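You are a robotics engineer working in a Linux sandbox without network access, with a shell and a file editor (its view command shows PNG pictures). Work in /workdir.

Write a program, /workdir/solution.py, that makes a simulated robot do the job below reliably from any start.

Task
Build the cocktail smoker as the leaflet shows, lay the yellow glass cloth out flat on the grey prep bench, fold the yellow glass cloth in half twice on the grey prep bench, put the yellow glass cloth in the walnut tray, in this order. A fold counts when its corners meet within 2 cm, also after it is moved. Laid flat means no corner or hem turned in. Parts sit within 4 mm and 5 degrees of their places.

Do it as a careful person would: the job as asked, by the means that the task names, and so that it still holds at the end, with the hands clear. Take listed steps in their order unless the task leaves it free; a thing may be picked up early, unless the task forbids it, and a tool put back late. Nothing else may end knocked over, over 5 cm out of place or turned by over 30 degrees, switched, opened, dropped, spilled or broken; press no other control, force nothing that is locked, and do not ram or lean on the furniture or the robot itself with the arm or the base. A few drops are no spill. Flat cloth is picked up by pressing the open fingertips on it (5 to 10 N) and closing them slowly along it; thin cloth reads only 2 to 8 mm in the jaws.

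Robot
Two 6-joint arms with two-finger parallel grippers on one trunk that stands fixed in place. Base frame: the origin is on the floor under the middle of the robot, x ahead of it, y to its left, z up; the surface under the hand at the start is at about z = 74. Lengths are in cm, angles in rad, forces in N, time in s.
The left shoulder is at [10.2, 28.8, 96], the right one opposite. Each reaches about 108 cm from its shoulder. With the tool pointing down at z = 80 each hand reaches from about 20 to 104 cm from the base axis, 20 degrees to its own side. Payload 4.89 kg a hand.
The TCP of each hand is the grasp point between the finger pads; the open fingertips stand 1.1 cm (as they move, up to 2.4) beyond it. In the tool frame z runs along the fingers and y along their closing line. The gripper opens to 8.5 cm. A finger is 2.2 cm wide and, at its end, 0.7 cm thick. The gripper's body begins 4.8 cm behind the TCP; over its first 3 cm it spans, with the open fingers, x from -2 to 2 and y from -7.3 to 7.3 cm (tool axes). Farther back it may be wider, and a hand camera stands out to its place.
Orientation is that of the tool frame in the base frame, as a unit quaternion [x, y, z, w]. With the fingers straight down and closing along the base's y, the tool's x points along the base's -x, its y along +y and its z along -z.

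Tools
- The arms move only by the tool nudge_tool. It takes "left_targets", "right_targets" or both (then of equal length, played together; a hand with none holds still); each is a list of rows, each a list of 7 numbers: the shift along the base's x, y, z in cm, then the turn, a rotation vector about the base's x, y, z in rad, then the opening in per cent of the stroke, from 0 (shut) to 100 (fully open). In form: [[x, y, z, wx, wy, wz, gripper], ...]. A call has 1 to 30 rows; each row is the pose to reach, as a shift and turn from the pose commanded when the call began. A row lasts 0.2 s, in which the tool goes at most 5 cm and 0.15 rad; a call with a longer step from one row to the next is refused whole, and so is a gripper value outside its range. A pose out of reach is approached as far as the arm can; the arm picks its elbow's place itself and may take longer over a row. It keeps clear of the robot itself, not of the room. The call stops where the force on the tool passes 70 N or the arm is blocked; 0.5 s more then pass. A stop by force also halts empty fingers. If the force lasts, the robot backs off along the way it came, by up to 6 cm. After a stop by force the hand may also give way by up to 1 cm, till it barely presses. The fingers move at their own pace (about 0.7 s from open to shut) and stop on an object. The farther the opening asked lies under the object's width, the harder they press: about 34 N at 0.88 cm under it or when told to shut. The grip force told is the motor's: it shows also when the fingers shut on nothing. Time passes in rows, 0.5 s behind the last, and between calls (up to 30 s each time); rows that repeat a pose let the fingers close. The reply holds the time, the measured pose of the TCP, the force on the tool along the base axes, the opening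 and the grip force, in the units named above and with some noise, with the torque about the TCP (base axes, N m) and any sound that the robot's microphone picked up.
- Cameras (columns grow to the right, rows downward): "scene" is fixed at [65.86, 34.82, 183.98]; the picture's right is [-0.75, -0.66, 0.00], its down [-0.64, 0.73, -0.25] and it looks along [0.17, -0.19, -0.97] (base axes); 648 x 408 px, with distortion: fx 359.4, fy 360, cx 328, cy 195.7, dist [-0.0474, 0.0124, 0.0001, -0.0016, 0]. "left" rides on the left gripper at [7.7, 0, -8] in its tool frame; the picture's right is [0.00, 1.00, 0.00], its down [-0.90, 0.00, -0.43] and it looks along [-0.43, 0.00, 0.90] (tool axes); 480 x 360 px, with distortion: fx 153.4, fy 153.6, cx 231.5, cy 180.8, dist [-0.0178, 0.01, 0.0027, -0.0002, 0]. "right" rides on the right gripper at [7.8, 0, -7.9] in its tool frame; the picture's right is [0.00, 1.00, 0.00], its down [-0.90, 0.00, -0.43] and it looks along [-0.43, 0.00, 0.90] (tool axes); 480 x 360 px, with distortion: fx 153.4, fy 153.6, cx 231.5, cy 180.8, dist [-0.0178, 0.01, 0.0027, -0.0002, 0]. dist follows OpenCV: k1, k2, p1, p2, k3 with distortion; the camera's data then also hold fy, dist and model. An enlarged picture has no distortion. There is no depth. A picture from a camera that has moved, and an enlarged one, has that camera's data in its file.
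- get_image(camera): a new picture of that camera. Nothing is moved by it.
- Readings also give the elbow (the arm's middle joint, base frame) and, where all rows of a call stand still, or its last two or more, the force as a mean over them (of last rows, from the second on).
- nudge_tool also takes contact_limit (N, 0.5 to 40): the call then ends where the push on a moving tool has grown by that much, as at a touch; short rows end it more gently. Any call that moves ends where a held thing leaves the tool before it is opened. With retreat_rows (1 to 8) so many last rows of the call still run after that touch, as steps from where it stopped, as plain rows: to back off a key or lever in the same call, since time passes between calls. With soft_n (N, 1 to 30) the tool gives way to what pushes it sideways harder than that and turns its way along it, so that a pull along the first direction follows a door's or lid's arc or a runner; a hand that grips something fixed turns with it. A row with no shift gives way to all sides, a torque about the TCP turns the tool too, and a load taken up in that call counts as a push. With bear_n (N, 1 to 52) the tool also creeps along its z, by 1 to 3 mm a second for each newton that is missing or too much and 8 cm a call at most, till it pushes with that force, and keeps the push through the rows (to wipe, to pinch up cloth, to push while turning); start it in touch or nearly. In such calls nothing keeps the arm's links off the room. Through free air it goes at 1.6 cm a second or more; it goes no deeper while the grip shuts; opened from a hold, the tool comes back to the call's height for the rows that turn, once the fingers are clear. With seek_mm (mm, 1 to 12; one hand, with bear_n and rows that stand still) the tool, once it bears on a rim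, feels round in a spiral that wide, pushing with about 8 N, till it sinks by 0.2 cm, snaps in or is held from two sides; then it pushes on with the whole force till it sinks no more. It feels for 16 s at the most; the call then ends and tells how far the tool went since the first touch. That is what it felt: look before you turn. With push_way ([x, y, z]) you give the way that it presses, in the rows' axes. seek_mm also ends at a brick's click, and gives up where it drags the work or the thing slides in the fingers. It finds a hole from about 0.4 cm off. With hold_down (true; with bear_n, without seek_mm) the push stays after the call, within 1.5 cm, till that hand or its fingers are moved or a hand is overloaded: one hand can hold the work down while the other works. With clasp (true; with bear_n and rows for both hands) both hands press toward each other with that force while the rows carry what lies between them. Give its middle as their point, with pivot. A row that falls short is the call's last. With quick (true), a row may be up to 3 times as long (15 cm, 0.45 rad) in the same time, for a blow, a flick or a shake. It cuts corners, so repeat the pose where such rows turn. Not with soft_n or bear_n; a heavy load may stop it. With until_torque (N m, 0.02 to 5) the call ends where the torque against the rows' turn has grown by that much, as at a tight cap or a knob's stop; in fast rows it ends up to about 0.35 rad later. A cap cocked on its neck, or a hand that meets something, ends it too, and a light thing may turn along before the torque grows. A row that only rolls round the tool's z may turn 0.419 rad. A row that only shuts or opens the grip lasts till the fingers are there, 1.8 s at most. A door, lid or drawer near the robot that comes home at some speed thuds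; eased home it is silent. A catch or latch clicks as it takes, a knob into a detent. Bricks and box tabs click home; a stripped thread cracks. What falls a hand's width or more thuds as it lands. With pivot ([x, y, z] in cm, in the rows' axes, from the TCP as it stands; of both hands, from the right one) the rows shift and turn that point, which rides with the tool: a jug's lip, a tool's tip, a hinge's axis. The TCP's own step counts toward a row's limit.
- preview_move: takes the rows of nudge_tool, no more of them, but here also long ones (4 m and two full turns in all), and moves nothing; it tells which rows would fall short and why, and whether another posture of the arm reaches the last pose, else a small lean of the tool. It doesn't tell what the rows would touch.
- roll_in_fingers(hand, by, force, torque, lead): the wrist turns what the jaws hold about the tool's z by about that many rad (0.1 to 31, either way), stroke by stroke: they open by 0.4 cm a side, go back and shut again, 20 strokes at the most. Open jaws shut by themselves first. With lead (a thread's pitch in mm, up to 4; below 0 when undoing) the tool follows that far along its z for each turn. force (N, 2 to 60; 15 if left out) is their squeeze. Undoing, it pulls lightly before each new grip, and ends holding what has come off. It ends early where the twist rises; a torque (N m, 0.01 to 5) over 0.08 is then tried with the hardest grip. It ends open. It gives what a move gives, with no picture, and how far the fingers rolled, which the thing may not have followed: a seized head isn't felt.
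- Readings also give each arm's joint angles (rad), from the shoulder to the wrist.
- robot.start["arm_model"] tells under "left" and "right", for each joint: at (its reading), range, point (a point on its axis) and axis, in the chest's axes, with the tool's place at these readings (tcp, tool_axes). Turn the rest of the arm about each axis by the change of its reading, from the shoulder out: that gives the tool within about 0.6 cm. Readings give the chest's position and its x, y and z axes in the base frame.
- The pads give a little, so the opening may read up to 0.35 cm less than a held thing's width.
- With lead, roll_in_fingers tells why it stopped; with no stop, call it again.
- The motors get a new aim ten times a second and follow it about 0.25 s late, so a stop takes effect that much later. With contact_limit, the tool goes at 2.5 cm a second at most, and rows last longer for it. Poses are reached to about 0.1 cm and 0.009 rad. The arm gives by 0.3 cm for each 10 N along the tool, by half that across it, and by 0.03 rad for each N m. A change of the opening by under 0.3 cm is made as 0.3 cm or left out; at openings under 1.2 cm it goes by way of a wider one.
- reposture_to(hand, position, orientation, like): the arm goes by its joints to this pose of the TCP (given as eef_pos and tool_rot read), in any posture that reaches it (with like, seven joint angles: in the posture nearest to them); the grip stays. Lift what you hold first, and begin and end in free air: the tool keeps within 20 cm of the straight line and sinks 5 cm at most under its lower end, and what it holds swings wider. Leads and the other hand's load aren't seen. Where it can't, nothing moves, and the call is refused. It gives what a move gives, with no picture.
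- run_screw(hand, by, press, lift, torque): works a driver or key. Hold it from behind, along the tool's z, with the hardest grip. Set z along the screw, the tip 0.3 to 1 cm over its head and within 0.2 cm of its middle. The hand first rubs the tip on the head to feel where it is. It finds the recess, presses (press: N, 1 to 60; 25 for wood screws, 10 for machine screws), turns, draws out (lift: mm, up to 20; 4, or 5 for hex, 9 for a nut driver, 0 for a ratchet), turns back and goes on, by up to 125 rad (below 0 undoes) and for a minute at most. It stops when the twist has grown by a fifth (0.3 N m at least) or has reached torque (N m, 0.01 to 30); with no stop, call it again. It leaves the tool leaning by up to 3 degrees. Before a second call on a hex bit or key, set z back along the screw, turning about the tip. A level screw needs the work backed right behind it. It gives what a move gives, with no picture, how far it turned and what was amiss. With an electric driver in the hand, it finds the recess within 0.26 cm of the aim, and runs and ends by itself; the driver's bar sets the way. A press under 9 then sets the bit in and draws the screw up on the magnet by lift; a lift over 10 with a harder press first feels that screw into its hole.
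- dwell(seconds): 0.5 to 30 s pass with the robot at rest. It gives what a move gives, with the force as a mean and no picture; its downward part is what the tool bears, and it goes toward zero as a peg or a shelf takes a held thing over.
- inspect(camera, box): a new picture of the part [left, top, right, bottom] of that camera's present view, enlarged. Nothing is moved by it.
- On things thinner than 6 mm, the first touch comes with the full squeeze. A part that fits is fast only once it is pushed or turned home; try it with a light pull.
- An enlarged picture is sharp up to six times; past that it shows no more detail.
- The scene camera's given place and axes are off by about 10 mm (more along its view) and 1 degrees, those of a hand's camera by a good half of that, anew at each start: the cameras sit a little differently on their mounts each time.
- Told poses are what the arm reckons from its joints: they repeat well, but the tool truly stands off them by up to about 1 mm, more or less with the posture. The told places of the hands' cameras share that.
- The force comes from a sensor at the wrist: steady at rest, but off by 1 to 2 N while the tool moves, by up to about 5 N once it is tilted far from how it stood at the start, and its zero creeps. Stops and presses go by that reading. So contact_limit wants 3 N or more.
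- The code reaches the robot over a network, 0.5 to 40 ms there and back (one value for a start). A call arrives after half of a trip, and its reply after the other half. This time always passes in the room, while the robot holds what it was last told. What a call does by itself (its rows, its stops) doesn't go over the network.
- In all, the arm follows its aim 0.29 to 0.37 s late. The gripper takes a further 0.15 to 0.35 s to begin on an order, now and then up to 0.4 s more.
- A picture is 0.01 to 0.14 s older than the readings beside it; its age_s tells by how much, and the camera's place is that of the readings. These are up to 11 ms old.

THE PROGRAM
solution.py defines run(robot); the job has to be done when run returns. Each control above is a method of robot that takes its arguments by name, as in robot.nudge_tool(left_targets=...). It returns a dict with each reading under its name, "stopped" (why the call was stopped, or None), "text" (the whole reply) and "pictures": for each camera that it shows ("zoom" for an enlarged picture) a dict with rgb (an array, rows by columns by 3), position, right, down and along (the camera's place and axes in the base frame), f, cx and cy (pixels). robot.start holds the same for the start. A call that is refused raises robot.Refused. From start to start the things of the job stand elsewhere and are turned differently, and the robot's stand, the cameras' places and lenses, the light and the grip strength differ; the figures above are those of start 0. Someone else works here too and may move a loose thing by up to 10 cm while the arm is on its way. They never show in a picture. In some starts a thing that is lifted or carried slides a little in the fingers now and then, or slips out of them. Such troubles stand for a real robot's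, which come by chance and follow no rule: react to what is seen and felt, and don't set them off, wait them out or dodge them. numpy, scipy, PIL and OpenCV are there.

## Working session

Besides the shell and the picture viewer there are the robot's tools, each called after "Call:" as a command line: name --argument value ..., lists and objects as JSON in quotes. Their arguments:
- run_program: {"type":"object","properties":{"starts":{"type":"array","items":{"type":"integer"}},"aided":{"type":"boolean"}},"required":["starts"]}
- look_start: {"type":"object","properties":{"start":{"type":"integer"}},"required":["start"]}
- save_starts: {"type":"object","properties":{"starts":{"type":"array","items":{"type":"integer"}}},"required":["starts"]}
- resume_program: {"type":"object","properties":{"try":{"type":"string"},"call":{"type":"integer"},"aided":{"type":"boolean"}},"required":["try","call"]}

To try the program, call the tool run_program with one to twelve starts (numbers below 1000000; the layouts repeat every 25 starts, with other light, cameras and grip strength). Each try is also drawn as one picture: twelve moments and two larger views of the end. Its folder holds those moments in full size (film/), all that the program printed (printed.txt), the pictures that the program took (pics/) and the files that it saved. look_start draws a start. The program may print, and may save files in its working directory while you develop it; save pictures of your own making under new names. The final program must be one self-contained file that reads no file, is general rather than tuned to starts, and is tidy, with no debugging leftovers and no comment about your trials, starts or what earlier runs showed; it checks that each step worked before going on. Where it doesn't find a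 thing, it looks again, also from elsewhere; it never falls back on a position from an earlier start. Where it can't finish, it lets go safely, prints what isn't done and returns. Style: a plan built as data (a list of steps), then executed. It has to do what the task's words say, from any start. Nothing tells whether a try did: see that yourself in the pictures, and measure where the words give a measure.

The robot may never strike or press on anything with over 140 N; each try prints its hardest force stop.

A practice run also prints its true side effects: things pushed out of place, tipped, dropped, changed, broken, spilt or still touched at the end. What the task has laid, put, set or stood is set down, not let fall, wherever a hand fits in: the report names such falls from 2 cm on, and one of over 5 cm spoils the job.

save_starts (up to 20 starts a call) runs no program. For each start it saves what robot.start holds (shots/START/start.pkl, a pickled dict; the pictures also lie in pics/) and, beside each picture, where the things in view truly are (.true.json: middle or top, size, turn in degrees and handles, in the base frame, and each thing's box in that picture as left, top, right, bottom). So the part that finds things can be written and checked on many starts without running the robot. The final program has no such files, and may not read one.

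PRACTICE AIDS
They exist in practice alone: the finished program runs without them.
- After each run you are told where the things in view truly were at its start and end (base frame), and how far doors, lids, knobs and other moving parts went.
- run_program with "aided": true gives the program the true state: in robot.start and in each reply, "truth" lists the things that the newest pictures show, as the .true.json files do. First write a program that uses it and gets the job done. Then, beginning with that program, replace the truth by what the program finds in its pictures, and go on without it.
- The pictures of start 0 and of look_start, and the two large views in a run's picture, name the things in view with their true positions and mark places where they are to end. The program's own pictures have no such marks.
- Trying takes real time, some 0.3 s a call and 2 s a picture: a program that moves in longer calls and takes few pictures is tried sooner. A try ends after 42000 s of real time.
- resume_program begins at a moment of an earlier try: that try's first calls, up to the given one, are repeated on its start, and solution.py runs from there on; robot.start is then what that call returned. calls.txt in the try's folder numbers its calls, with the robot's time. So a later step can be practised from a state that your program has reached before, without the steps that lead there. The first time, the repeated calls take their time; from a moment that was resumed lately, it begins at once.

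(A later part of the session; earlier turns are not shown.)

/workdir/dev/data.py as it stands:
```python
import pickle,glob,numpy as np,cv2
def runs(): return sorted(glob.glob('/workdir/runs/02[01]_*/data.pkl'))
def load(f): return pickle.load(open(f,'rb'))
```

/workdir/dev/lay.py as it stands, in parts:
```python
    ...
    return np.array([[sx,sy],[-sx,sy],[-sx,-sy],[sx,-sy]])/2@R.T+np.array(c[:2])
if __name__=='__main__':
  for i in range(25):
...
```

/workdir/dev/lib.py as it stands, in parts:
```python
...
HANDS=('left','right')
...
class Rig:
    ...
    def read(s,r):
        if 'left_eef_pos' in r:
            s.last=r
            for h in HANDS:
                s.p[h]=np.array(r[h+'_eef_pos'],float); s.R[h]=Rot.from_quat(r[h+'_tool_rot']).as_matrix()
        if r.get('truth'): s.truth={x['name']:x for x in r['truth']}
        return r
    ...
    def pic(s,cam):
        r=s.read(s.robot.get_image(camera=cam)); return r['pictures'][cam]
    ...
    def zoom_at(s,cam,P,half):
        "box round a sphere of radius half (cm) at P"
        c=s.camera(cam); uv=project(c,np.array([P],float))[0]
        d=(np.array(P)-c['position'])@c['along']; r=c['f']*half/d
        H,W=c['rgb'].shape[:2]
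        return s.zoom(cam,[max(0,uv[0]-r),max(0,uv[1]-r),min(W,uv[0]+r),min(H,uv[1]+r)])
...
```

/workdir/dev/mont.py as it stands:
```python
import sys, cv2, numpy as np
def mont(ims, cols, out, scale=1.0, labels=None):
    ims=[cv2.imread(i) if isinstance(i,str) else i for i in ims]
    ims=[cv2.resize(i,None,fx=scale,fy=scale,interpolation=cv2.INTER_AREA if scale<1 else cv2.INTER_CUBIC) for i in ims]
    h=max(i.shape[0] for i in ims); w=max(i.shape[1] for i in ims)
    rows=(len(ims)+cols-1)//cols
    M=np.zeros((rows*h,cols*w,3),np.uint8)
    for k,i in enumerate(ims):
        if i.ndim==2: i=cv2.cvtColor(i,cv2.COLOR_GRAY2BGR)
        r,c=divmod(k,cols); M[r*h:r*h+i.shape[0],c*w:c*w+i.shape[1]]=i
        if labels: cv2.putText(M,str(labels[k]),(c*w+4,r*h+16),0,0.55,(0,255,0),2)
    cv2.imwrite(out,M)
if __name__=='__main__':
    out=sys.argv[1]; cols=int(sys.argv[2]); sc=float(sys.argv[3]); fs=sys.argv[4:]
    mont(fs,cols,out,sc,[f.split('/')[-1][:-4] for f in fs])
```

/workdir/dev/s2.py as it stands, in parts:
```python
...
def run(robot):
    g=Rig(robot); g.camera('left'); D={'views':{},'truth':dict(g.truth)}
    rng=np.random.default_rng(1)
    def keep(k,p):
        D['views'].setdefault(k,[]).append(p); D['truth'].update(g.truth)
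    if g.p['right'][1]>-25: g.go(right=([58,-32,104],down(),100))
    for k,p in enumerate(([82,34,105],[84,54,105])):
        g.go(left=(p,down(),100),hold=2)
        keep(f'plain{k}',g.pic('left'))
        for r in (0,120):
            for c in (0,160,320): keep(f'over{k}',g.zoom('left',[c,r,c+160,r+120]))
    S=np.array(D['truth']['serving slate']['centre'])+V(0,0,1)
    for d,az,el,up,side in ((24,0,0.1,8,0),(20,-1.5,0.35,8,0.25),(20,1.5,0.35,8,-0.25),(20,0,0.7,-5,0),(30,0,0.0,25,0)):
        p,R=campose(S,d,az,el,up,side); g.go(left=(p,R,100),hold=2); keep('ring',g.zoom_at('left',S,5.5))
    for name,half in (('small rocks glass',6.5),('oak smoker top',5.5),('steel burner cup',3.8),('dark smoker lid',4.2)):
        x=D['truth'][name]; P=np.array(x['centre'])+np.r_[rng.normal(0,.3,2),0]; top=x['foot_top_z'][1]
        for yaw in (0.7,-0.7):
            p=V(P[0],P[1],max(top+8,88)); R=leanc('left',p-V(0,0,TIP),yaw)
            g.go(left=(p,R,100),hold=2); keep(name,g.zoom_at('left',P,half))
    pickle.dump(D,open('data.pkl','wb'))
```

View /workdir/view/a.png

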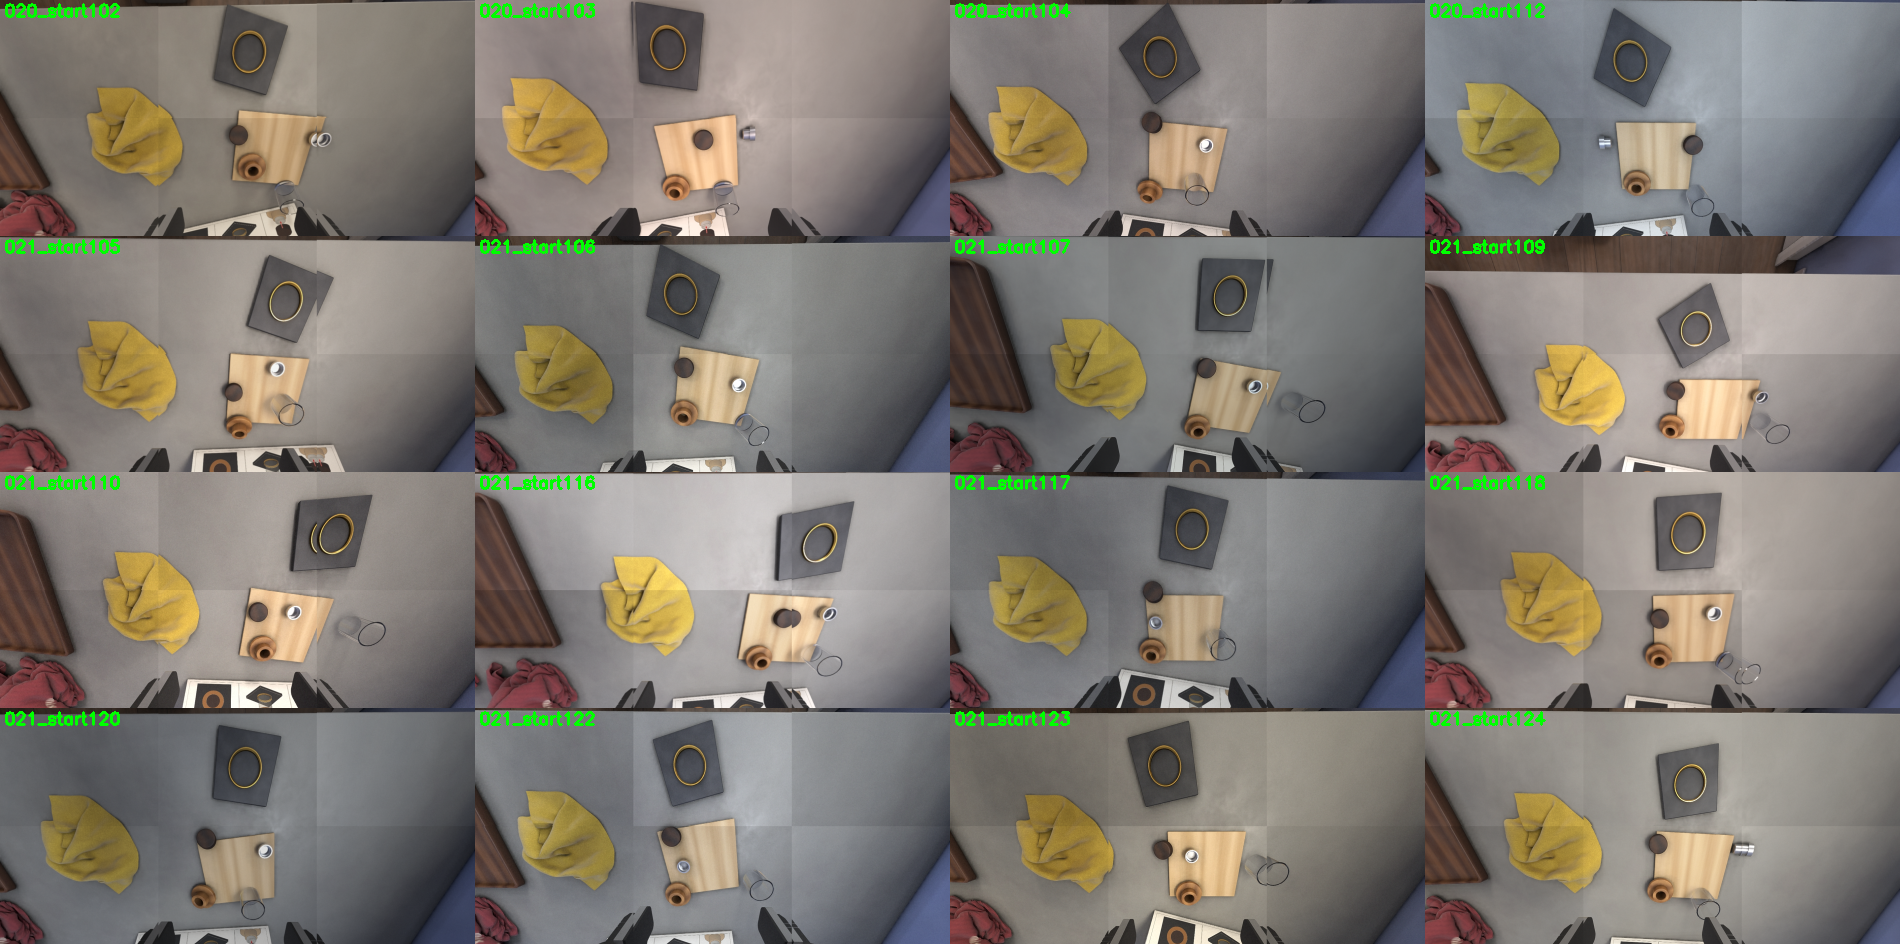

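```bash
mkdir -p /workdir/src; cd /workdir; cat > src/a_base.py <<'E'
"""Builds the cocktail smoker, lays the glass cloth flat, folds it twice and puts it in the tray.

Lengths are in cm, angles in rad, forces in N; places are in the robot's base frame.
"""
from dataclasses import dataclass, replace
from functools import cached_property
from typing import Callable

import cv2
import numpy as np
from scipy import ndimage
from scipy.spatial.transform import Rotation

LEFT, RIGHT = HANDS = ("left", "right")
BENCH = 74.0
UP = np.array([0.0, 0.0, 1.0])


class Trouble(Exception):
    """A step can't be finished."""


# ---------------------------------------------------------------- geometry

def vec(*values):
    return np.array(values, float)


def norm(v):
    return np.linalg.norm(v, axis=-1)


def unit(v):
    return v / np.maximum(norm(v), 1e-9)[..., None]


def level(v):
    """The horizontal part of a vector."""
    return vec(v[0], v[1], 0)


def at_height(point, z):
    return vec(point[0], point[1], z)


def heading(angle):
    return vec(np.cos(angle), np.sin(angle), 0)


def bearing(v):
    return np.arctan2(v[1], v[0])


def wrap(angle, period=2 * np.pi):
    return (angle + period / 2) % period - period / 2


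def angle_between(a, b):
    return np.arctan2(norm(np.cross(a, b)), a @ b)


def turn(rotation_vector):
    return Rotation.from_rotvec(rotation_vector).as_matrix()


def swing(a, b):
    """The rotation vector of the shortest turn from direction a to direction b."""
    return unit(np.cross(a, b)) * angle_between(a, b)


def leaning(angle, toward):
    """The unit vector that leans from the vertical by an angle toward a bearing."""
    return np.cos(angle) * UP + np.sin(angle) * heading(toward)

E
cat > src/b_picture.py <<'E'

# ---------------------------------------------------------------- pictures

@dataclass
class Picture:
    """A picture without distortion; the columns of axes are its right, down and along."""
    rgb: np.ndarray
    eye: np.ndarray
    axes: np.ndarray
    f: float
    centre: np.ndarray

    @staticmethod
    def of(shot):
        axes = Rotation.from_matrix(np.column_stack([shot[k] for k in ("right", "down", "along")])).as_matrix()
        return Picture(np.asarray(shot["rgb"]), vec(*shot["position"]), axes, shot["f"], vec(shot["cx"], shot["cy"]))

    def mounted(self, error):
        """The picture with its camera's place corrected by a shift and a turn in its own axes."""
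        return replace(self, eye=self.eye + self.axes @ error[:3], axes=self.axes @ turn(error[3:]))

    def pixels(self, points):
        local = (points - self.eye) @ self.axes
        return self.centre + self.f * local[..., :2] / np.maximum(local[..., 2:], 0.1)

    def on_level(self, pixels, z):
        """Where the rays through pixels meet the height z."""
        flat = (np.asarray(pixels, float) - self.centre) / self.f
        rays = np.concatenate([flat, np.ones_like(flat[..., :1])], -1) @ self.axes.T
        return self.eye + rays * (z - self.eye[2]) / rays[..., 2:]

    def shows(self, points):
        pixels = self.pixels(points)
        return ((pixels > 1) & (pixels < np.array(self.rgb.shape[1::-1]) - 2)).all(-1)

    @cached_property
    def edges(self):
        """Thin edges, each as its strength (0 to 1) times the unit vector of twice its bearing."""
        smooth = cv2.GaussianBlur(np.sqrt(self.rgb.astype(np.float32) + 10), (0, 0), 1.0)
        dx, dy = (cv2.Sobel(smooth, cv2.CV_32F, i, 1 - i) / 8 for i in (1, 0))
        tensor = np.dstack([(dx * dx - dy * dy).mean(2), (2 * dx * dy).mean(2)])
        power = norm(tensor)
        faint = max(0.05, 4 * np.sqrt(np.median(power)))
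        scale = 30 / faint
        thin = cv2.Canny((dx * scale).astype(np.int16), (dy * scale).astype(np.int16), 20, 30, L2gradient=True) > 0
        return (tensor * (thin / (power + faint ** 2))[..., None]).astype(np.float32)


def sample(image, pixels):
    """An image's values at a grid of pixels; zero outside it."""
    return cv2.remap(image, pixels.astype(np.float32), None, cv2.INTER_LINEAR)


def mosaic(plain, tiles):
    """Joins enlarged pictures of one view, at the exposure of that view's plain picture."""
    f = tiles[0].f
    corners = np.array([((vec(*t.rgb.shape[1::-1]) - 1) * k - t.centre) * f / t.f for t in tiles for k in (0, 1)])
    centre = -corners.min(0)
    size = (corners.max(0) + centre).astype(int)
    grid = np.dstack(np.meshgrid(np.arange(size[0]), np.arange(size[1]))) - centre
    joined = sample(plain.rgb.astype(np.float32), grid * plain.f / f + plain.centre)
    for tile in tiles:
        pixels = grid * tile.f / f + tile.centre
        inside = ((pixels >= 0) & (pixels <= vec(*tile.rgb.shape[1::-1]) - 1)).all(-1)
        values = sample(tile.rgb.astype(np.float32), pixels)[inside]
        joined[inside] = values * np.median(joined[inside][::7] / (values[::7] + 1), axis=0)
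    return replace(tiles[0], rgb=joined.clip(0, 255).astype(np.uint8), centre=centre)

E
cat > src/c_parts.py <<'E'

# ---------------------------------------------------------------- the smoker's parts, and finding them

@dataclass(frozen=True)
class Part:
    """A turned part, as tubes (inner radius, outer radius, bottom, top) along its axis from its foot."""
    name: str
    tubes: tuple
    rounding: float = 0.0

    @property
    def height(self):
        return max(tube[3] for tube in self.tubes)

    @property
    def radius(self):
        return max(tube[1] for tube in self.tubes)


@dataclass
class Pose:
    """Where a part is; support is the share of its outline that the pictures show there."""
    foot: np.ndarray
    axis: np.ndarray
    support: float = 0.0

    def at(self, height):
        return self.foot + height * self.axis

    @property
    def tilt(self):
        return angle_between(self.axis, UP)


RING = Part("slate's ring", ((3.15, 3.42, 0, 0.8),))
GLASS = Part("glass", ((2.62, 2.87, 0, 7.5),))
TOP = Part("oak top", ((1.35, 2.45, 0, 0.8), (1.35, 3.6, 0.8, 2.0), (1.35, 2.1, 1.8, 4.2)), 0.15)
CUP = Part("burner cup", ((0, 1.2, 0, 1.6), (1.33, 1.58, 1.6, 2.7)))
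LID = Part("lid", ((0, 2.24, 0, 2.0),), 0.2)


def outline(part, pose, eye):
    """Points and directions of the part's edges and silhouettes that can be seen from eye."""
    toward = eye - pose.foot
    side = unit(np.cross(pose.axis, toward + 1e-6))
    frame = np.column_stack([np.cross(side, pose.axis), side, pose.axis])
    eye = toward @ frame
    points, directions = [], []
    for inner, outer, bottom, top in part.tubes:
        for radius, outward in ((outer, 1), (inner, -1))[:1 + (inner > 0)]:
            angles = np.linspace(0, 2 * np.pi, int(20 * radius), endpoint=False)
            radial = np.column_stack([np.cos(angles), np.sin(angles), 0 * angles])
            along = np.cross(UP, radial)
            for z, upward in ((bottom, -1), (top, 1)):
                corner = outward * radial + upward * UP
                core = radius * radial + z * UP - part.rounding * corner
                graze = unit(np.cross(along, eye - core))
                graze *= np.sign((graze * corner).sum(1))[:, None]
                is_rim = (graze * corner).sum(1)[:, None] >= 1
                points.append(core + part.rounding * np.where(is_rim, graze, unit(corner)))
                directions.append(along)
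        if eye[0] > outer:
            heights = np.arange(bottom + 0.2, top - 0.1, 0.3)[:, None] * UP
            for angle in np.arccos(outer / eye[0]) * vec(1, -1):
                points.append(outer * heading(angle) + heights)
                directions.append(np.tile(UP, (len(heights), 1)))
    points, directions = np.concatenate(points), np.concatenate(directions)
    rays = points[:, None] + unit(eye - points)[:, None] * np.arange(0.05, 8, 0.12)[:, None]
    r, z, skin = np.hypot(rays[..., 0], rays[..., 1]), rays[..., 2], 0.01 + 0.3 * part.rounding
    hidden = np.zeros(len(points), bool)
    for inner, outer, bottom, top in part.tubes:
        hidden |= ((r >= inner + skin * (inner > 0)) & (r < outer - skin) & (z > bottom + skin) & (z < top - skin)).any(1)
    return pose.foot + points[~hidden] @ frame.T, directions[~hidden] @ frame.T


def edge_offsets(picture, points, directions, blur):
    """For each point, the direction in which it moves across its edge in the picture,
    how far the picture's edge lies off that way, and how clearly it shows."""
    rays = points - picture.eye
    across = unit(np.cross(directions, rays))
    pixels = picture.pixels(points)
    tangent = unit(picture.pixels(points + 0.01 * directions) - pixels)
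    normal = tangent[:, ::-1] * [1, -1]
    pixels_per_cm = ((picture.pixels(points + 0.01 * across) - pixels) * normal).sum(1) / 0.01
    width = max(1.2, blur * np.median(np.abs(pixels_per_cm)))
    steps = np.arange(-int(2.5 * width), int(2.5 * width) + 1)
    edges = sample(picture.edges, pixels[:, None] + steps[:, None] * normal[:, None])
    twice = np.column_stack([normal[:, 0] ** 2 - normal[:, 1] ** 2, 2 * normal[:, 0] * normal[:, 1]])
    agreement = (unit(edges) * twice[:, None]).sum(2).clip(0) ** 4
    weights = norm(edges) * agreement * np.exp(-0.5 * (steps / width) ** 2)
    total = weights.sum(1)
    return across, weights @ steps / (total + 1e-6) / pixels_per_cm, np.minimum(total / 0.6, 1)


def fit(part, pictures, pose, blurs=(0.4, 0.2, 0.1, 0.05, 0.03), tilting=True):
    """Draws a pose onto the edges in the pictures, from coarse to fine."""
    support = 0.0
    for blur in np.repeat(blurs, 4):
        middle = pose.at(part.height / 2)
        rows, offsets, weights = [], [], []
        for picture in pictures:
            points, directions = outline(part, pose, picture.eye)
            seen = picture.shows(points)
            if seen.sum() < 0.4 * len(seen):
                return replace(pose, support=0.0)
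            across, offset, weight = edge_offsets(picture, points[seen], directions[seen], blur)
            rows.append(np.hstack([across, np.cross(points[seen] - middle, across) * tilting]))
            offsets.append(offset)
            weights.append(weight)
        rows, offsets, weights = (np.concatenate(x) for x in (rows, offsets, weights))
        step = np.linalg.solve(rows.T * weights @ rows + 0.3 * np.eye(6), rows.T * weights @ offsets)
        axis = turn(step[3:]) @ pose.axis
        support = weights.mean()
        pose = Pose(middle + step[:3] - axis * part.height / 2, axis)
    return replace(pose, support=support)

E
cat > dev/v.py <<'E'
import sys,glob; sys.path.insert(0,'/workdir/dev')
for _f in sorted(glob.glob('/workdir/src/*.py')): exec(compile(open(_f).read(),_f,'exec'))
from data import *; from mont import mont
import time
np.set_printoptions(precision=2,suppress=True,linewidth=170)
NAMES={'small rocks glass':GLASS,'oak smoker top':TOP,'steel burner cup':CUP,'dark smoker lid':LID}
def draw(part,pose,pic,edges=False):
    im=pic.rgb[:,:,::-1].copy()
    if edges: im[norm(pic.edges)>0.3]=(255,255,0)
    P,Dr=outline(part,pose,pic.eye)
    for u in pic.pixels(P): cv2.circle(im,(int(round(u[0]*8)),int(round(u[1]*8))),10,(0,0,255),-1,cv2.LINE_AA,3)
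    return im
E
cat > dev/t1.py <<'E'
exec(open('/workdir/dev/v.py').read())
ims=[]
for f in runs()[:3]:
    D=load(f); S=np.array(D['truth']['serving slate']['centre']); S[2]=75.4
    for s in D['views']['ring']:
        p=Picture.of(s); t=time.time(); q=fit(RING,[p],Pose(S,UP),blurs=(0.8,0.4,0.2,0.1,0.05,0.03),tilting=False); print(q.foot-S,round(q.support,2),round(time.time()-t,2))
        ims.append(draw(RING,q,p,True))
mont(ims,5,'view/a.png',0.75)
E
python3 dev/t1.py
```

```text
[ 0.12  0.74 -1.41] 0.74 0.07
[ 0.96 -0.4  -1.27] 0.79 0.07
[-0.75  0.32 -1.67] 0.8 0.07
[ 0.53  0.78 -0.73] 0.72 0.07
[ 0.18  0.83 -2.62] 0.8 0.07
[-0.48  0.06 -0.47] 0.97 0.07
[-0.37  0.72 -0.21] 0.85 0.07
[-0.34 -0.6  -0.07] 0.77 0.07
[-0.61  0.05  0.45] 0.73 0.07
[-1.01  0.06 -1.27] 0.97 0.07
[ 0.24 -0.28 -1.66] 0.75 0.07
[-0.11 -0.69 -1.68] 0.85 0.06
[ 0.37  0.67 -1.58] 0.88 0.06
[ 1.05 -0.26 -1.11] 0.78 0.07
[ 0.24 -0.28 -2.97] 0.97 0.06
```

View /workdir/view/a.png

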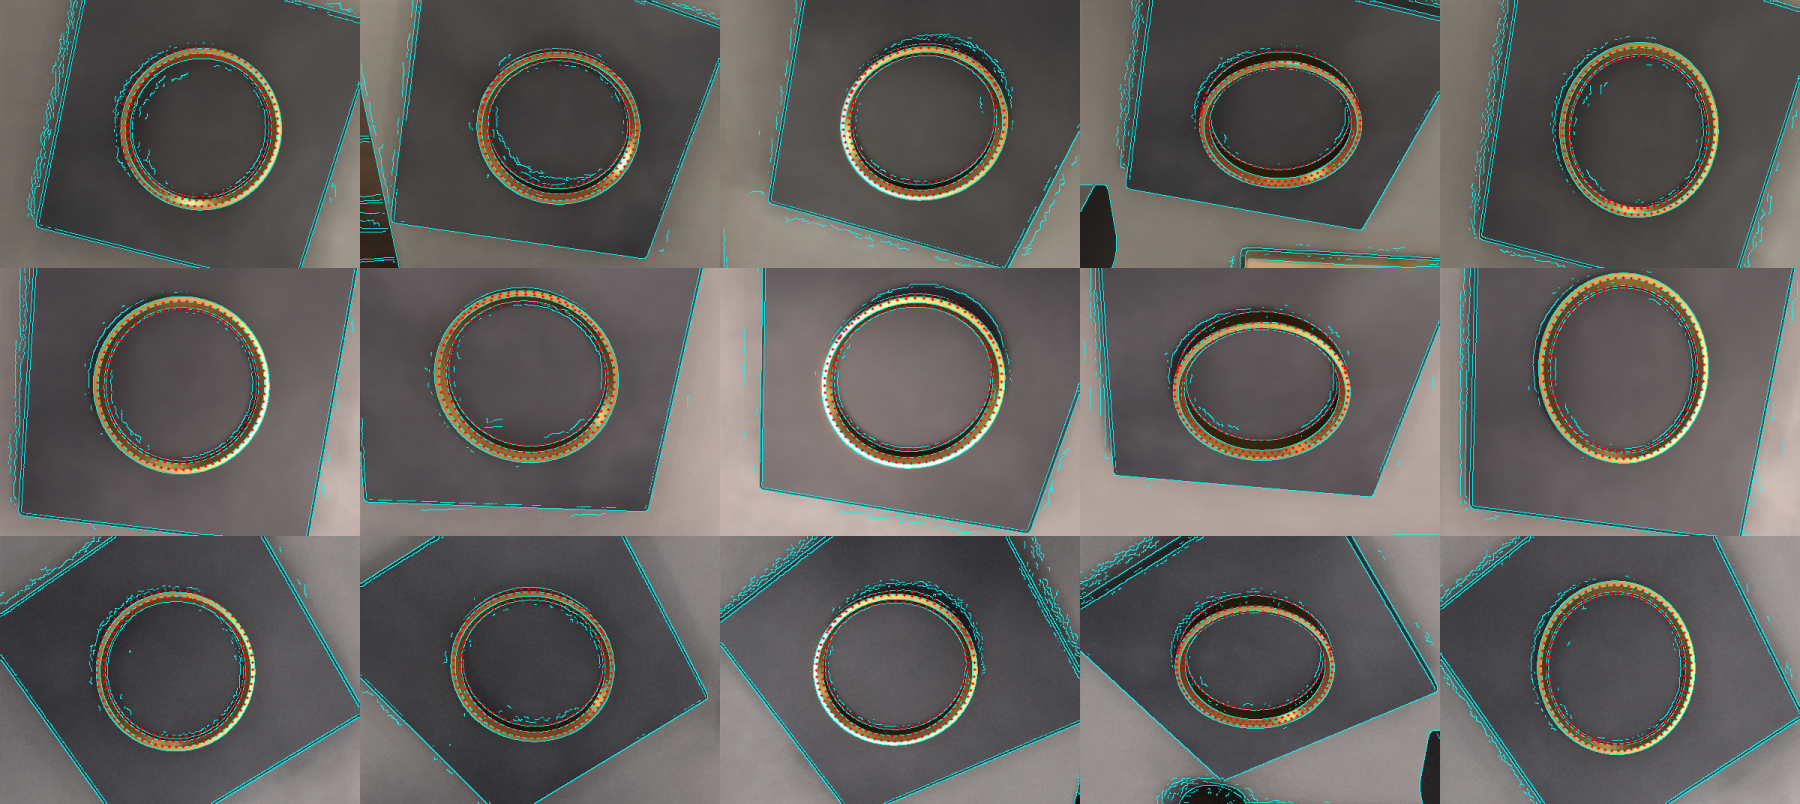

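```bash
cd /workdir; R=runs/019_start0/pics; python3 dev/mont.py view/a.png 3 1.3 $R/004_zoom.png $R/012_zoom.png $R/076_zoom.png $R/107_zoom.png $R/137_zoom.png $R/045_zoom.png
```

```text
(no output)
```

View /workdir/view/a.png

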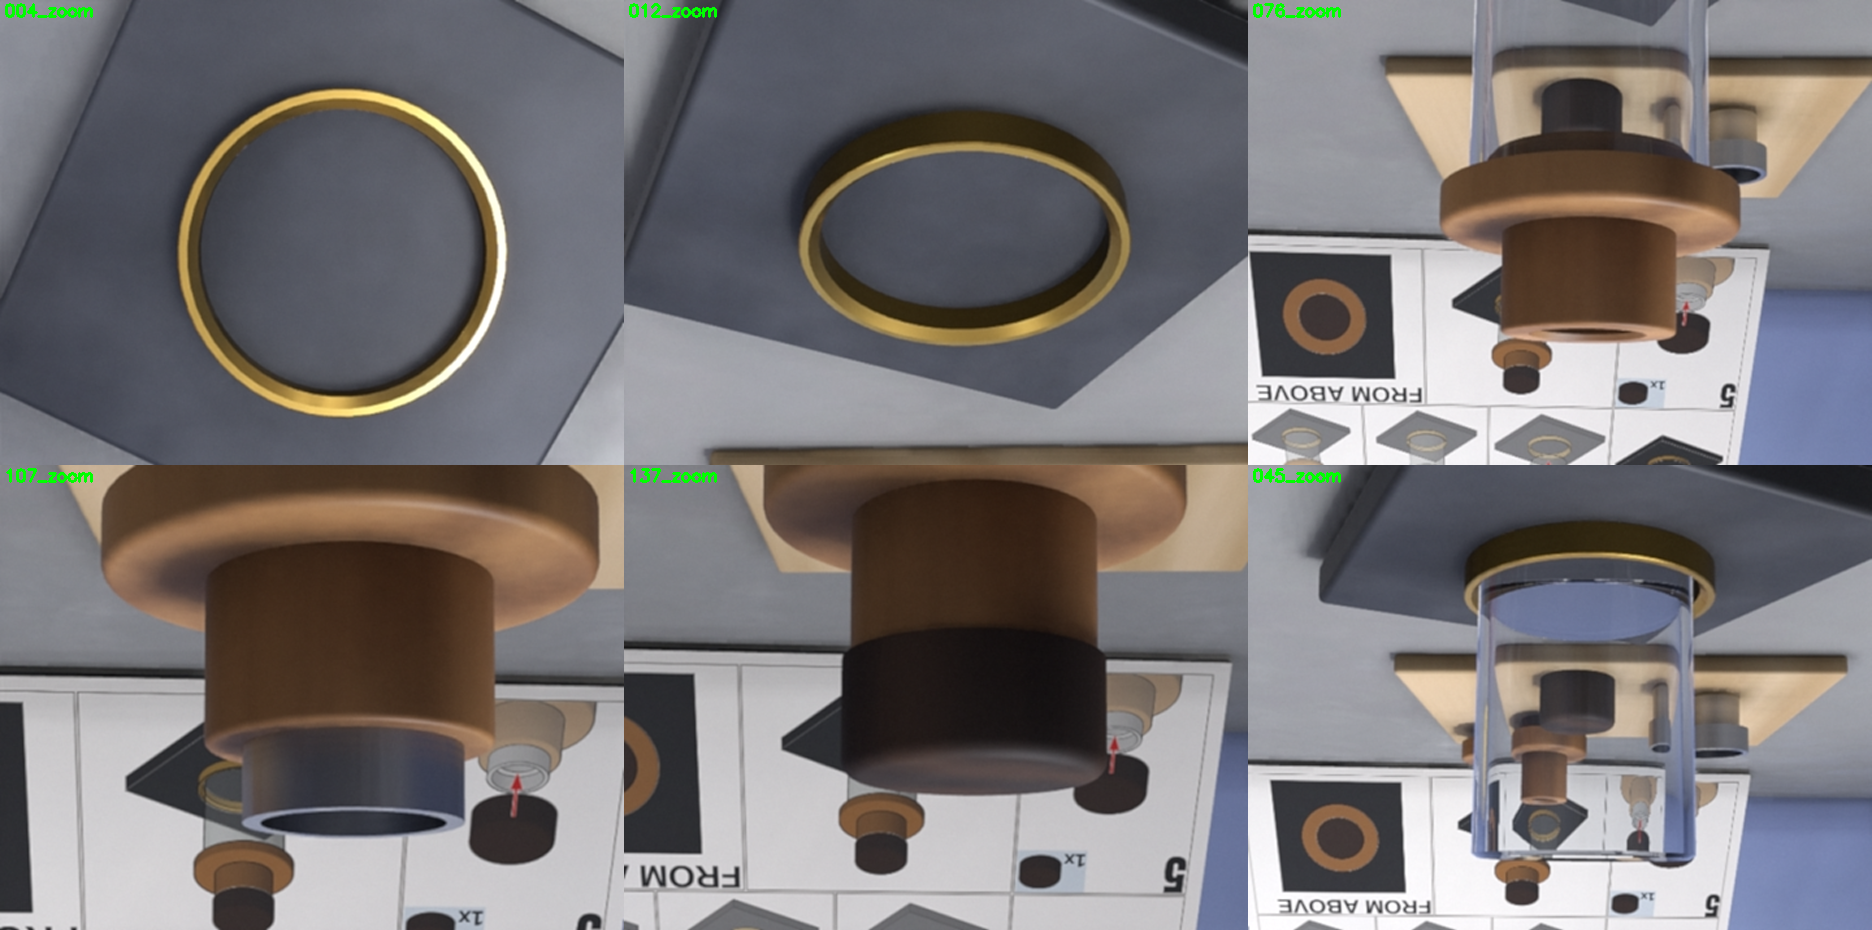

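```bash
cd /workdir; python3 - <<'E'
s=open('src/c_parts.py').read()
a=s.index('@dataclass(frozen=True)\nclass Part'); b=s.index('@dataclass\nclass Pose')
s=s[:a]+'''@dataclass(frozen=True)
class Part:
    """A turned part. Its profile lists corners (radius, height, rounding), up the outside first."""
    name: str
    profile: tuple

    @property
    def height(self):
        return max(corner[1] for corner in self.profile)

    @property
    def radius(self):
        return max(corner[0] for corner in self.profile)

    @cached_property
    def solid(self):
        """Its section, a little thinned, by height and radius in cells of 0.1 mm."""
        mask = np.zeros((1000, 1000), np.uint8)
        cv2.fillPoly(mask, [np.round(100 * np.array(self.profile)[:, :2]).astype(np.int32) + [0, 100]], 1)
        return ndimage.distance_transform_edt(mask) > 2 + 42 * max(corner[2] for corner in self.profile)


'''+s[b:]
a=s.index('RING = Part'); b=s.index('def edge_offsets')
s=s[:a]+'''RING = Part("slate's ring", ((3.35, 0, 0), (3.35, 0.8, 0), (3.15, 0.8, 0), (2.96, 0.55, 0), (2.96, 0, 0)))
GLASS = Part("glass", ((2.87, 0, 0), (2.87, 7.5, 0), (2.62, 7.5, 0), (2.62, 0.8, 0), (0, 0.8, 0), (0, 0, 0)))
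TOP = Part("oak top", ((2.45, 0, 0), (2.45, 0.8, 0), (3.6, 0.8, 0), (3.6, 2.0, 0.2), (2.1, 2.0, 0), (2.1, 4.2, 0.15),
                       (1.45, 4.2, 0), (1.3, 4.05, 0), (1.3, 0, 0)))
CUP = Part("burner cup", ((1.2, 0, 0), (1.2, 1.6, 0), (1.58, 1.6, 0), (1.58, 2.7, 0), (1.33, 2.7, 0), (1.33, 1.9, 0),
                          (1.0, 1.7, 0), (1.0, 0.2, 0), (0, 0.2, 0), (0, 0, 0)))
LID = Part("lid", ((2.24, 0, 0), (2.24, 2.0, 0.25), (0, 2.0, 0), (0, 1.3, 0), (1.8, 1.3, 0), (1.8, 0, 0)))


def outline(part, pose, eye):
    """Points and directions of the part's edges and silhouettes that can be seen from eye."""
    toward = eye - pose.foot
    side = unit(np.cross(pose.axis, toward + 1e-6))
    frame = np.column_stack([np.cross(side, pose.axis), side, pose.axis])
    eye = toward @ frame
    points, directions = [], []
    for (radius, z, rounding), (next_radius, next_z, _) in zip(part.profile, part.profile[1:] + part.profile[:1]):
        angles = np.linspace(0, 2 * np.pi, int(20 * radius), endpoint=False)
        radial = np.column_stack([np.cos(angles), np.sin(angles), 0 * angles])
        along = np.cross(UP, radial)
        core = (radius - rounding) * radial + (z - rounding) * UP
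        graze = unit(np.cross(along, eye - core))
        slope = (graze * (radial + UP)).sum(1, keepdims=True)
        points.append(core + rounding * np.where(np.abs(slope) >= 1, graze * np.sign(slope), unit(radial + UP)))
        directions.append(along)
        if next_radius == radius < eye[0]:
            heights = np.arange(z + 0.15, next_z - 0.1, 0.3)[:, None] * UP
            for angle in np.arccos(radius / eye[0]) * vec(1, -1):
                points.append(radius * heading(angle) + heights)
                directions.append(np.tile(UP, (len(heights), 1)))
    points, directions = np.concatenate(points), np.concatenate(directions)
    rays = points[:, None] + unit(eye - points)[:, None] * np.arange(0.1, 8, 0.15)[:, None]
    cells = (100 * np.stack([rays[..., 2] + 1, norm(rays[..., :2])])).astype(int).clip(0, 999)
    seen = ~part.solid[cells[0], cells[1]].any(1)
    return pose.foot + points[seen] @ frame.T, directions[seen] @ frame.T


'''+s[b:]
s+='''
def mount_error(pictures, rings):
    """The error of a hand camera's mount that reconciles where its pictures show one and the same ring."""
    rows, values = [], []
    for picture, ring in zip(pictures, rings):
        seen = (ring.at(RING.height) - picture.eye) @ picture.axes
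        ray = unit(seen)
        trust = (np.eye(3) - 0.85 * np.outer(ray, ray)) / 0.02
        rows.append(trust @ np.column_stack([np.eye(3), np.cross(np.eye(3), seen).T, -picture.axes.T, seen]))
        values.append(-trust @ (seen + picture.eye @ picture.axes))
    likely = np.diag([1 / 0.6] * 3 + [1 / 0.01] * 3 + [0] * 3 + [1 / SCALE_PRIOR])
    rows, values = np.vstack(rows + [likely]), np.concatenate(values + [np.zeros(10)])
    solution = np.linalg.lstsq(rows, values, rcond=None)[0]
    return solution, np.abs(rows @ solution - values).max()

SCALE_PRIOR=0.1
'''
open('src/c_parts.py','w').write(s)
E
cat > dev/t2.py <<'E'
exec(open('/workdir/dev/v.py').read())
DD=[load(f) for f in runs()]
PP=[[Picture.of(s) for s in D['views']['ring']] for D in DD]
def refine(part,items,fixed=(),blur=0.04):
    "items: (picture,pose)"
    prof=np.array(part.profile,float); A=np.zeros((len(prof),2,2)); b=np.zeros((len(prof),2)); n=np.zeros(len(prof)); m=np.zeros(len(prof))
    for p,q in items:
        P,Dr=outline(part,q,p.eye); ok=p.shows(P); P,Dr=P[ok],Dr[ok]; ac,off,w=edge_offsets(p,P,Dr,blur)
        z=(P-q.foot)@q.axis; rad=P-q.foot-z[:,None]*q.axis; r=norm(rad); rad=unit(rad)
        circ=np.abs(Dr@q.axis)<0.5
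        k=np.hypot(r[:,None]-prof[:,0],z[:,None]-prof[:,1]).argmin(1)
        J=np.c_[(ac*rad).sum(1),ac@q.axis]
        for i in range(len(prof)):
            s=circ&(k==i); A[i]+=J[s].T*w[s]@J[s]; b[i]+=J[s].T*w[s]@off[s]; n[i]+=w[s].sum(); m[i]+=s.sum()
    d=np.array([np.linalg.solve(A[i]+3*np.eye(2),b[i]) for i in range(len(prof))])
    return d,n/np.maximum(m,1),m/len(items)
if __name__=='__main__':
  for it in range(5):
    items=[]; out=[]; errs=[]
    for D,P in zip(DD,PP):
        S=np.array(D['truth']['serving slate']['centre']); S[2]=75.4
        Q=[fit(RING,[p],Pose(S,UP),blurs=(0.8,0.4,0.2,0.1,0.05,0.03),tilting=False) for p in P]
        x,res=mount_error(P,Q); errs.append(x[:6])
        out.append(np.r_[x[:3],np.degrees(x[3:6]),x[6:9]-S-0.8*UP,x[9]*100,res,min(q.support for q in Q)])
        items+=[(p.mounted(x[:6]),Pose(x[6:9]-0.8*UP,UP)) for p in P]
    out=np.array(out); d,sup,m=refine(RING,items)
    print(out.mean(0),'\n',out.std(0)); print(np.c_[np.array(RING.profile)[:,:2],d,sup,m].round(3))
    pr=np.array(RING.profile,float); pr[:,:2]+=d*1.5*(np.arange(5)[:,None]>0); pr[1,1]=pr[2,1]=0.8; pr[0,0]=pr[1,0]; pr[4,0]=pr[3,0]; pr[4,1]=0
    RING=Part('r',tuple(map(tuple,pr)))
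  print(out); print(pr.round(3).tolist()); pickle.dump(errs,open('/workdir/dev/errs.pkl','wb'))
E
python3 dev/t2.py
```

```text
[-0.03  0.09  0.18  0.05  0.   -0.16  0.02  0.01  0.04 -1.84  1.1   0.96] 
 [0.31 0.36 0.56 0.27 0.35 0.18 0.06 0.06 0.06 0.19 0.58 0.01]
[[ 3.35  0.   -0.04  0.    0.39 15.43]
 [ 3.35  0.8  -0.04 -0.04  0.51 67.  ]
 [ 3.15  0.8  -0.04  0.02  0.81 63.  ]
 [ 2.96  0.55 -0.03 -0.01  0.82 59.  ]
 [ 2.96  0.   -0.01 -0.04  0.94 46.5 ]]
[-0.03  0.09  0.19  0.05  0.   -0.16  0.02  0.01  0.05 -0.01  1.11  0.96] 
 [0.31 0.35 0.56 0.27 0.36 0.18 0.06 0.06 0.06 0.2  0.57 0.01]
[[ 3.29  0.   -0.01 -0.01  0.92 15.51]
 [ 3.29  0.8  -0.   -0.03  0.99 65.  ]
 [ 3.09  0.8   0.01  0.    0.96 61.  ]
 [ 2.91  0.53 -0.    0.02  0.99 58.  ]
 [ 2.91  0.    0.01 -0.02  0.98 45.5 ]]
[-0.03  0.09  0.19  0.05  0.   -0.16  0.02  0.01  0.04  0.01  1.12  0.96] 
 [0.31 0.35 0.56 0.27 0.36 0.18 0.06 0.06 0.06 0.19 0.57 0.02]
[[ 3.28  0.   -0.01 -0.02  0.93 15.22]
 [ 3.28  0.8   0.   -0.02  0.99 65.  ]
 [ 3.1   0.8  -0.    0.01  0.97 62.  ]
 [ 2.9   0.56 -0.    0.    0.99 58.  ]
 [ 2.9   0.    0.01 -0.01  0.98 45.7 ]]
[-0.03  0.09  0.19  0.05  0.01 -0.16  0.02  0.01  0.04  0.03  1.12  0.96] 
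 [0.31 0.35 0.56 0.28 0.36 0.18 0.06 0.06 0.06 0.19 0.57 0.02]
[[ 3.28  0.   -0.01 -0.01  0.93 15.31]
 [ 3.28  0.8  -0.   -0.02  0.99 65.  ]
 [ 3.1   0.8   0.    0.01  0.97 61.  ]
 [ 2.9   0.56 -0.    0.    0.99 58.  ]
 [ 2.9   0.    0.01 -0.01  0.98 45.25]]
[-0.03  0.09  0.19  0.05  0.01 -0.16  0.02  0.01  0.04  0.03  1.12  0.96] 
 [0.31 0.35 0.56 0.28 0.36 0.18 0.06 0.06 0.06 0.19 0.57 0.02]
[[ 3.28  0.   -0.01 -0.01  0.93 15.28]
 [ 3.28  0.8   0.   -0.02  0.99 65.  ]
 [ 3.1   0.8  -0.    0.01  0.97 61.  ]
 [ 2.9   0.56 -0.    0.    0.99 58.  ]
 [ 2.9   0.    0.01 -0.01  0.97 45.25]]
[[-0.67  0.21  0.13  0.57 -0.48  0.19  0.09 -0.07 -0.06  0.34  1.11  0.91]
 [-0.08  0.43  1.75  0.28  0.31 -0.15  0.07  0.09  0.08  0.06  2.92  0.97]
 [ 0.17 -0.15 -0.19 -0.08  0.17  0.08  0.05  0.01  0.06 -0.11  0.32  0.98]
 [ 0.13 -0.14  0.65  0.02  0.28 -0.28 -0.    0.05  0.03  0.02  1.08  0.97]
 [ 0.25 -0.15  0.16  0.12  0.49 -0.17  0.06 -0.02  0.05 -0.04  0.85  0.96]
 [ 0.27 -0.39  0.11  0.51 -0.22  0.04 -0.02  0.04 -0.02  0.47  0.9   0.96]
 [ 0.17  0.68  0.37  0.35  0.26 -0.06  0.07 -0.07 -0.    0.19  1.13  0.97]
 [-0.13  0.07 -0.03 -0.02  0.14 -0.16 -0.1   0.15  0.18 -0.03  0.42  0.96]
 [-0.48  0.68  0.37 -0.17  0.09 -0.25  0.02  0.05 -0.05  0.22  1.13  0.96]
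 [-0.42 -0.1  -0.06 -0.51 -0.08 -0.2  -0.03 -0.04  0.04 -0.15  0.89  0.96]
 [ 0.32  0.24 -0.23  0.17  0.03 -0.4  -0.1  -0.07  0.02  0.1   0.69  0.96]
 [ 0.16  0.06  1.09 -0.06  0.05 -0.46  0.09  0.04  0.11 -0.17  1.82  0.96]
 [ 0.11 -0.35 -0.01 -0.   -0.59 -0.06 -0.02  0.01  0.04 -0.14  1.04  0.98]
 [-0.1   0.72 -0.5   0.16 -0.15 -0.49  0.05 -0.04  0.03 -0.02  1.2   0.96]
 [-0.49 -0.27 -0.41 -0.31 -0.74 -0.04  0.1   0.04  0.06 -0.29  1.28  0.97]
 [ 0.28 -0.07 -0.21 -0.14  0.53 -0.2   0.    0.01  0.14  0.01  1.08  0.97]]
[[3.28, 0.0, 0.0], [3.28, 0.8, 0.0], [3.1, 0.8, 0.0], [2.904, 0.562, 0.0], [2.904, 0.0, 0.0]]
```

```bash
cd /workdir; sed -i 's/^RING = Part.*/RING = Part("slate'"'"'s ring", ((3.28, 0, 0), (3.28, 0.79, 0), (3.1, 0.8, 0), (2.9, 0.56, 0), (2.9, 0, 0)))/' src/c_parts.py
cat > dev/t3.py <<'E'
exec(open('/workdir/dev/t2.py').read().split("if __name__")[0])
errs=pickle.load(open('/workdir/dev/errs.pkl','rb'))
ims=[]
for name,part in NAMES.items():
    items=[]; out=[]
    for D,e in zip(DD,errs):
        x=D['truth'][name]
        if x['tilt']: continue
        P=[Picture.of(s).mounted(e) for s in D['views'][name]]
        foot=np.array(x['centre']); foot[2]=x['foot_top_z'][0]
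        q=fit(part,P,Pose(foot,UP),blurs=(0.1,0.05,0.03),tilting=False); q2=fit(part,P,Pose(foot,UP))
        out.append(np.r_[q.foot-foot,q.support,q2.at(part.height)-foot-part.height*UP,np.degrees(q2.axis[:2]),q2.support])
        q.foot[2]=foot[2]+0.04
        items+=[(p,q) for p in P]
    out=np.array(out); d,sup,m=refine(part,items,blur=0.05)
    print(name,len(out)); print(out.mean(0),'\n',out.std(0)); print(np.c_[np.array(part.profile)[:,:2],d,sup,m].round(3))
    ims+=[draw(part,q,p,True) for p,q in items[:8:2]]
mont(ims,4,'view/a.png',1)
E
python3 dev/t3.py
```

```text
small rocks glass 12
[ 0.01 -0.01 -0.05  0.78 -0.01 -0.01 -0.04 -0.64 -0.38  0.81] 
 [0.07 0.1  0.08 0.03 0.07 0.1  0.08 0.08 0.14 0.03]
[[ 2.87  0.   -0.06  0.03  0.57 22.83]
 [ 2.87  7.5   0.   -0.05  0.79 57.  ]
 [ 2.62  7.5  -0.01 -0.02  0.91 52.  ]
 [ 2.62  0.8  -0.04  0.11  0.64 23.17]
 [ 0.    0.8   0.    0.    0.    0.  ]
 [ 0.    0.    0.    0.    0.    0.  ]]
oak smoker top 12
[ 0.01 -0.01 -0.14  0.75  0.03 -0.01 -0.13  0.7   0.07  0.76] 
 [0.06 0.07 0.07 0.03 0.06 0.08 0.07 0.15 0.21 0.03]
[[ 2.45  0.    0.    0.    0.    0.  ]
 [ 2.45  0.8   0.    0.    0.    0.  ]
 [ 3.6   0.8  -0.    0.01  0.9  31.17]
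 [ 3.6   2.   -0.   -0.17  0.65 72.  ]
 [ 2.1   2.    0.01 -0.05  0.62 21.  ]
 [ 2.1   4.2   0.01 -0.02  0.89 42.  ]
 [ 1.45  4.2  -0.03  0.    0.73 29.  ]
 [ 1.3   4.05 -0.01 -0.04  0.94 26.  ]
 [ 1.3   0.   -0.02 -0.    0.49  9.67]]
steel burner cup 13
[ 0.   -0.    0.08  0.79 -0.04  0.01  0.07 -3.2   0.74  0.73] 
 [0.06 0.07 0.08 0.03 0.09 0.06 0.09 3.76 1.36 0.14]
[[ 1.2   0.   -0.01  0.02  0.82  6.15]
 [ 1.2   1.6   0.    0.    0.    0.  ]
 [ 1.58  1.6  -0.   -0.05  0.81 15.  ]
 [ 1.58  2.7   0.02  0.02  0.96 31.  ]
 [ 1.33  2.7   0.    0.02  0.86 26.  ]
 [ 1.33  1.9   0.   -0.03  0.88 14.38]
 [ 1.    1.7   0.03  0.02  0.75 20.  ]
 [ 1.    0.2   0.03  0.01  0.49  9.  ]
 [ 0.    0.2   0.    0.    0.    0.  ]
 [ 0.    0.    0.    0.    0.    0.  ]]
dark smoker lid 11
[ 0.01 -0.   -0.01  0.91 -0.01 -0.01 -0.01 -1.11 -0.38  0.93] 
 [0.06 0.06 0.07 0.03 0.06 0.06 0.07 0.16 0.19 0.02]
[[ 2.24  0.    0.    0.02  0.96 22.82]
 [ 2.24  2.   -0.   -0.05  0.94 44.  ]
 [ 0.    2.    0.    0.    0.    0.  ]
 [ 0.    1.3   0.    0.    0.    0.  ]
 [ 1.8   1.3   0.    0.    0.    0.  ]
 [ 1.8   0.    0.    0.    0.    0.  ]]
```

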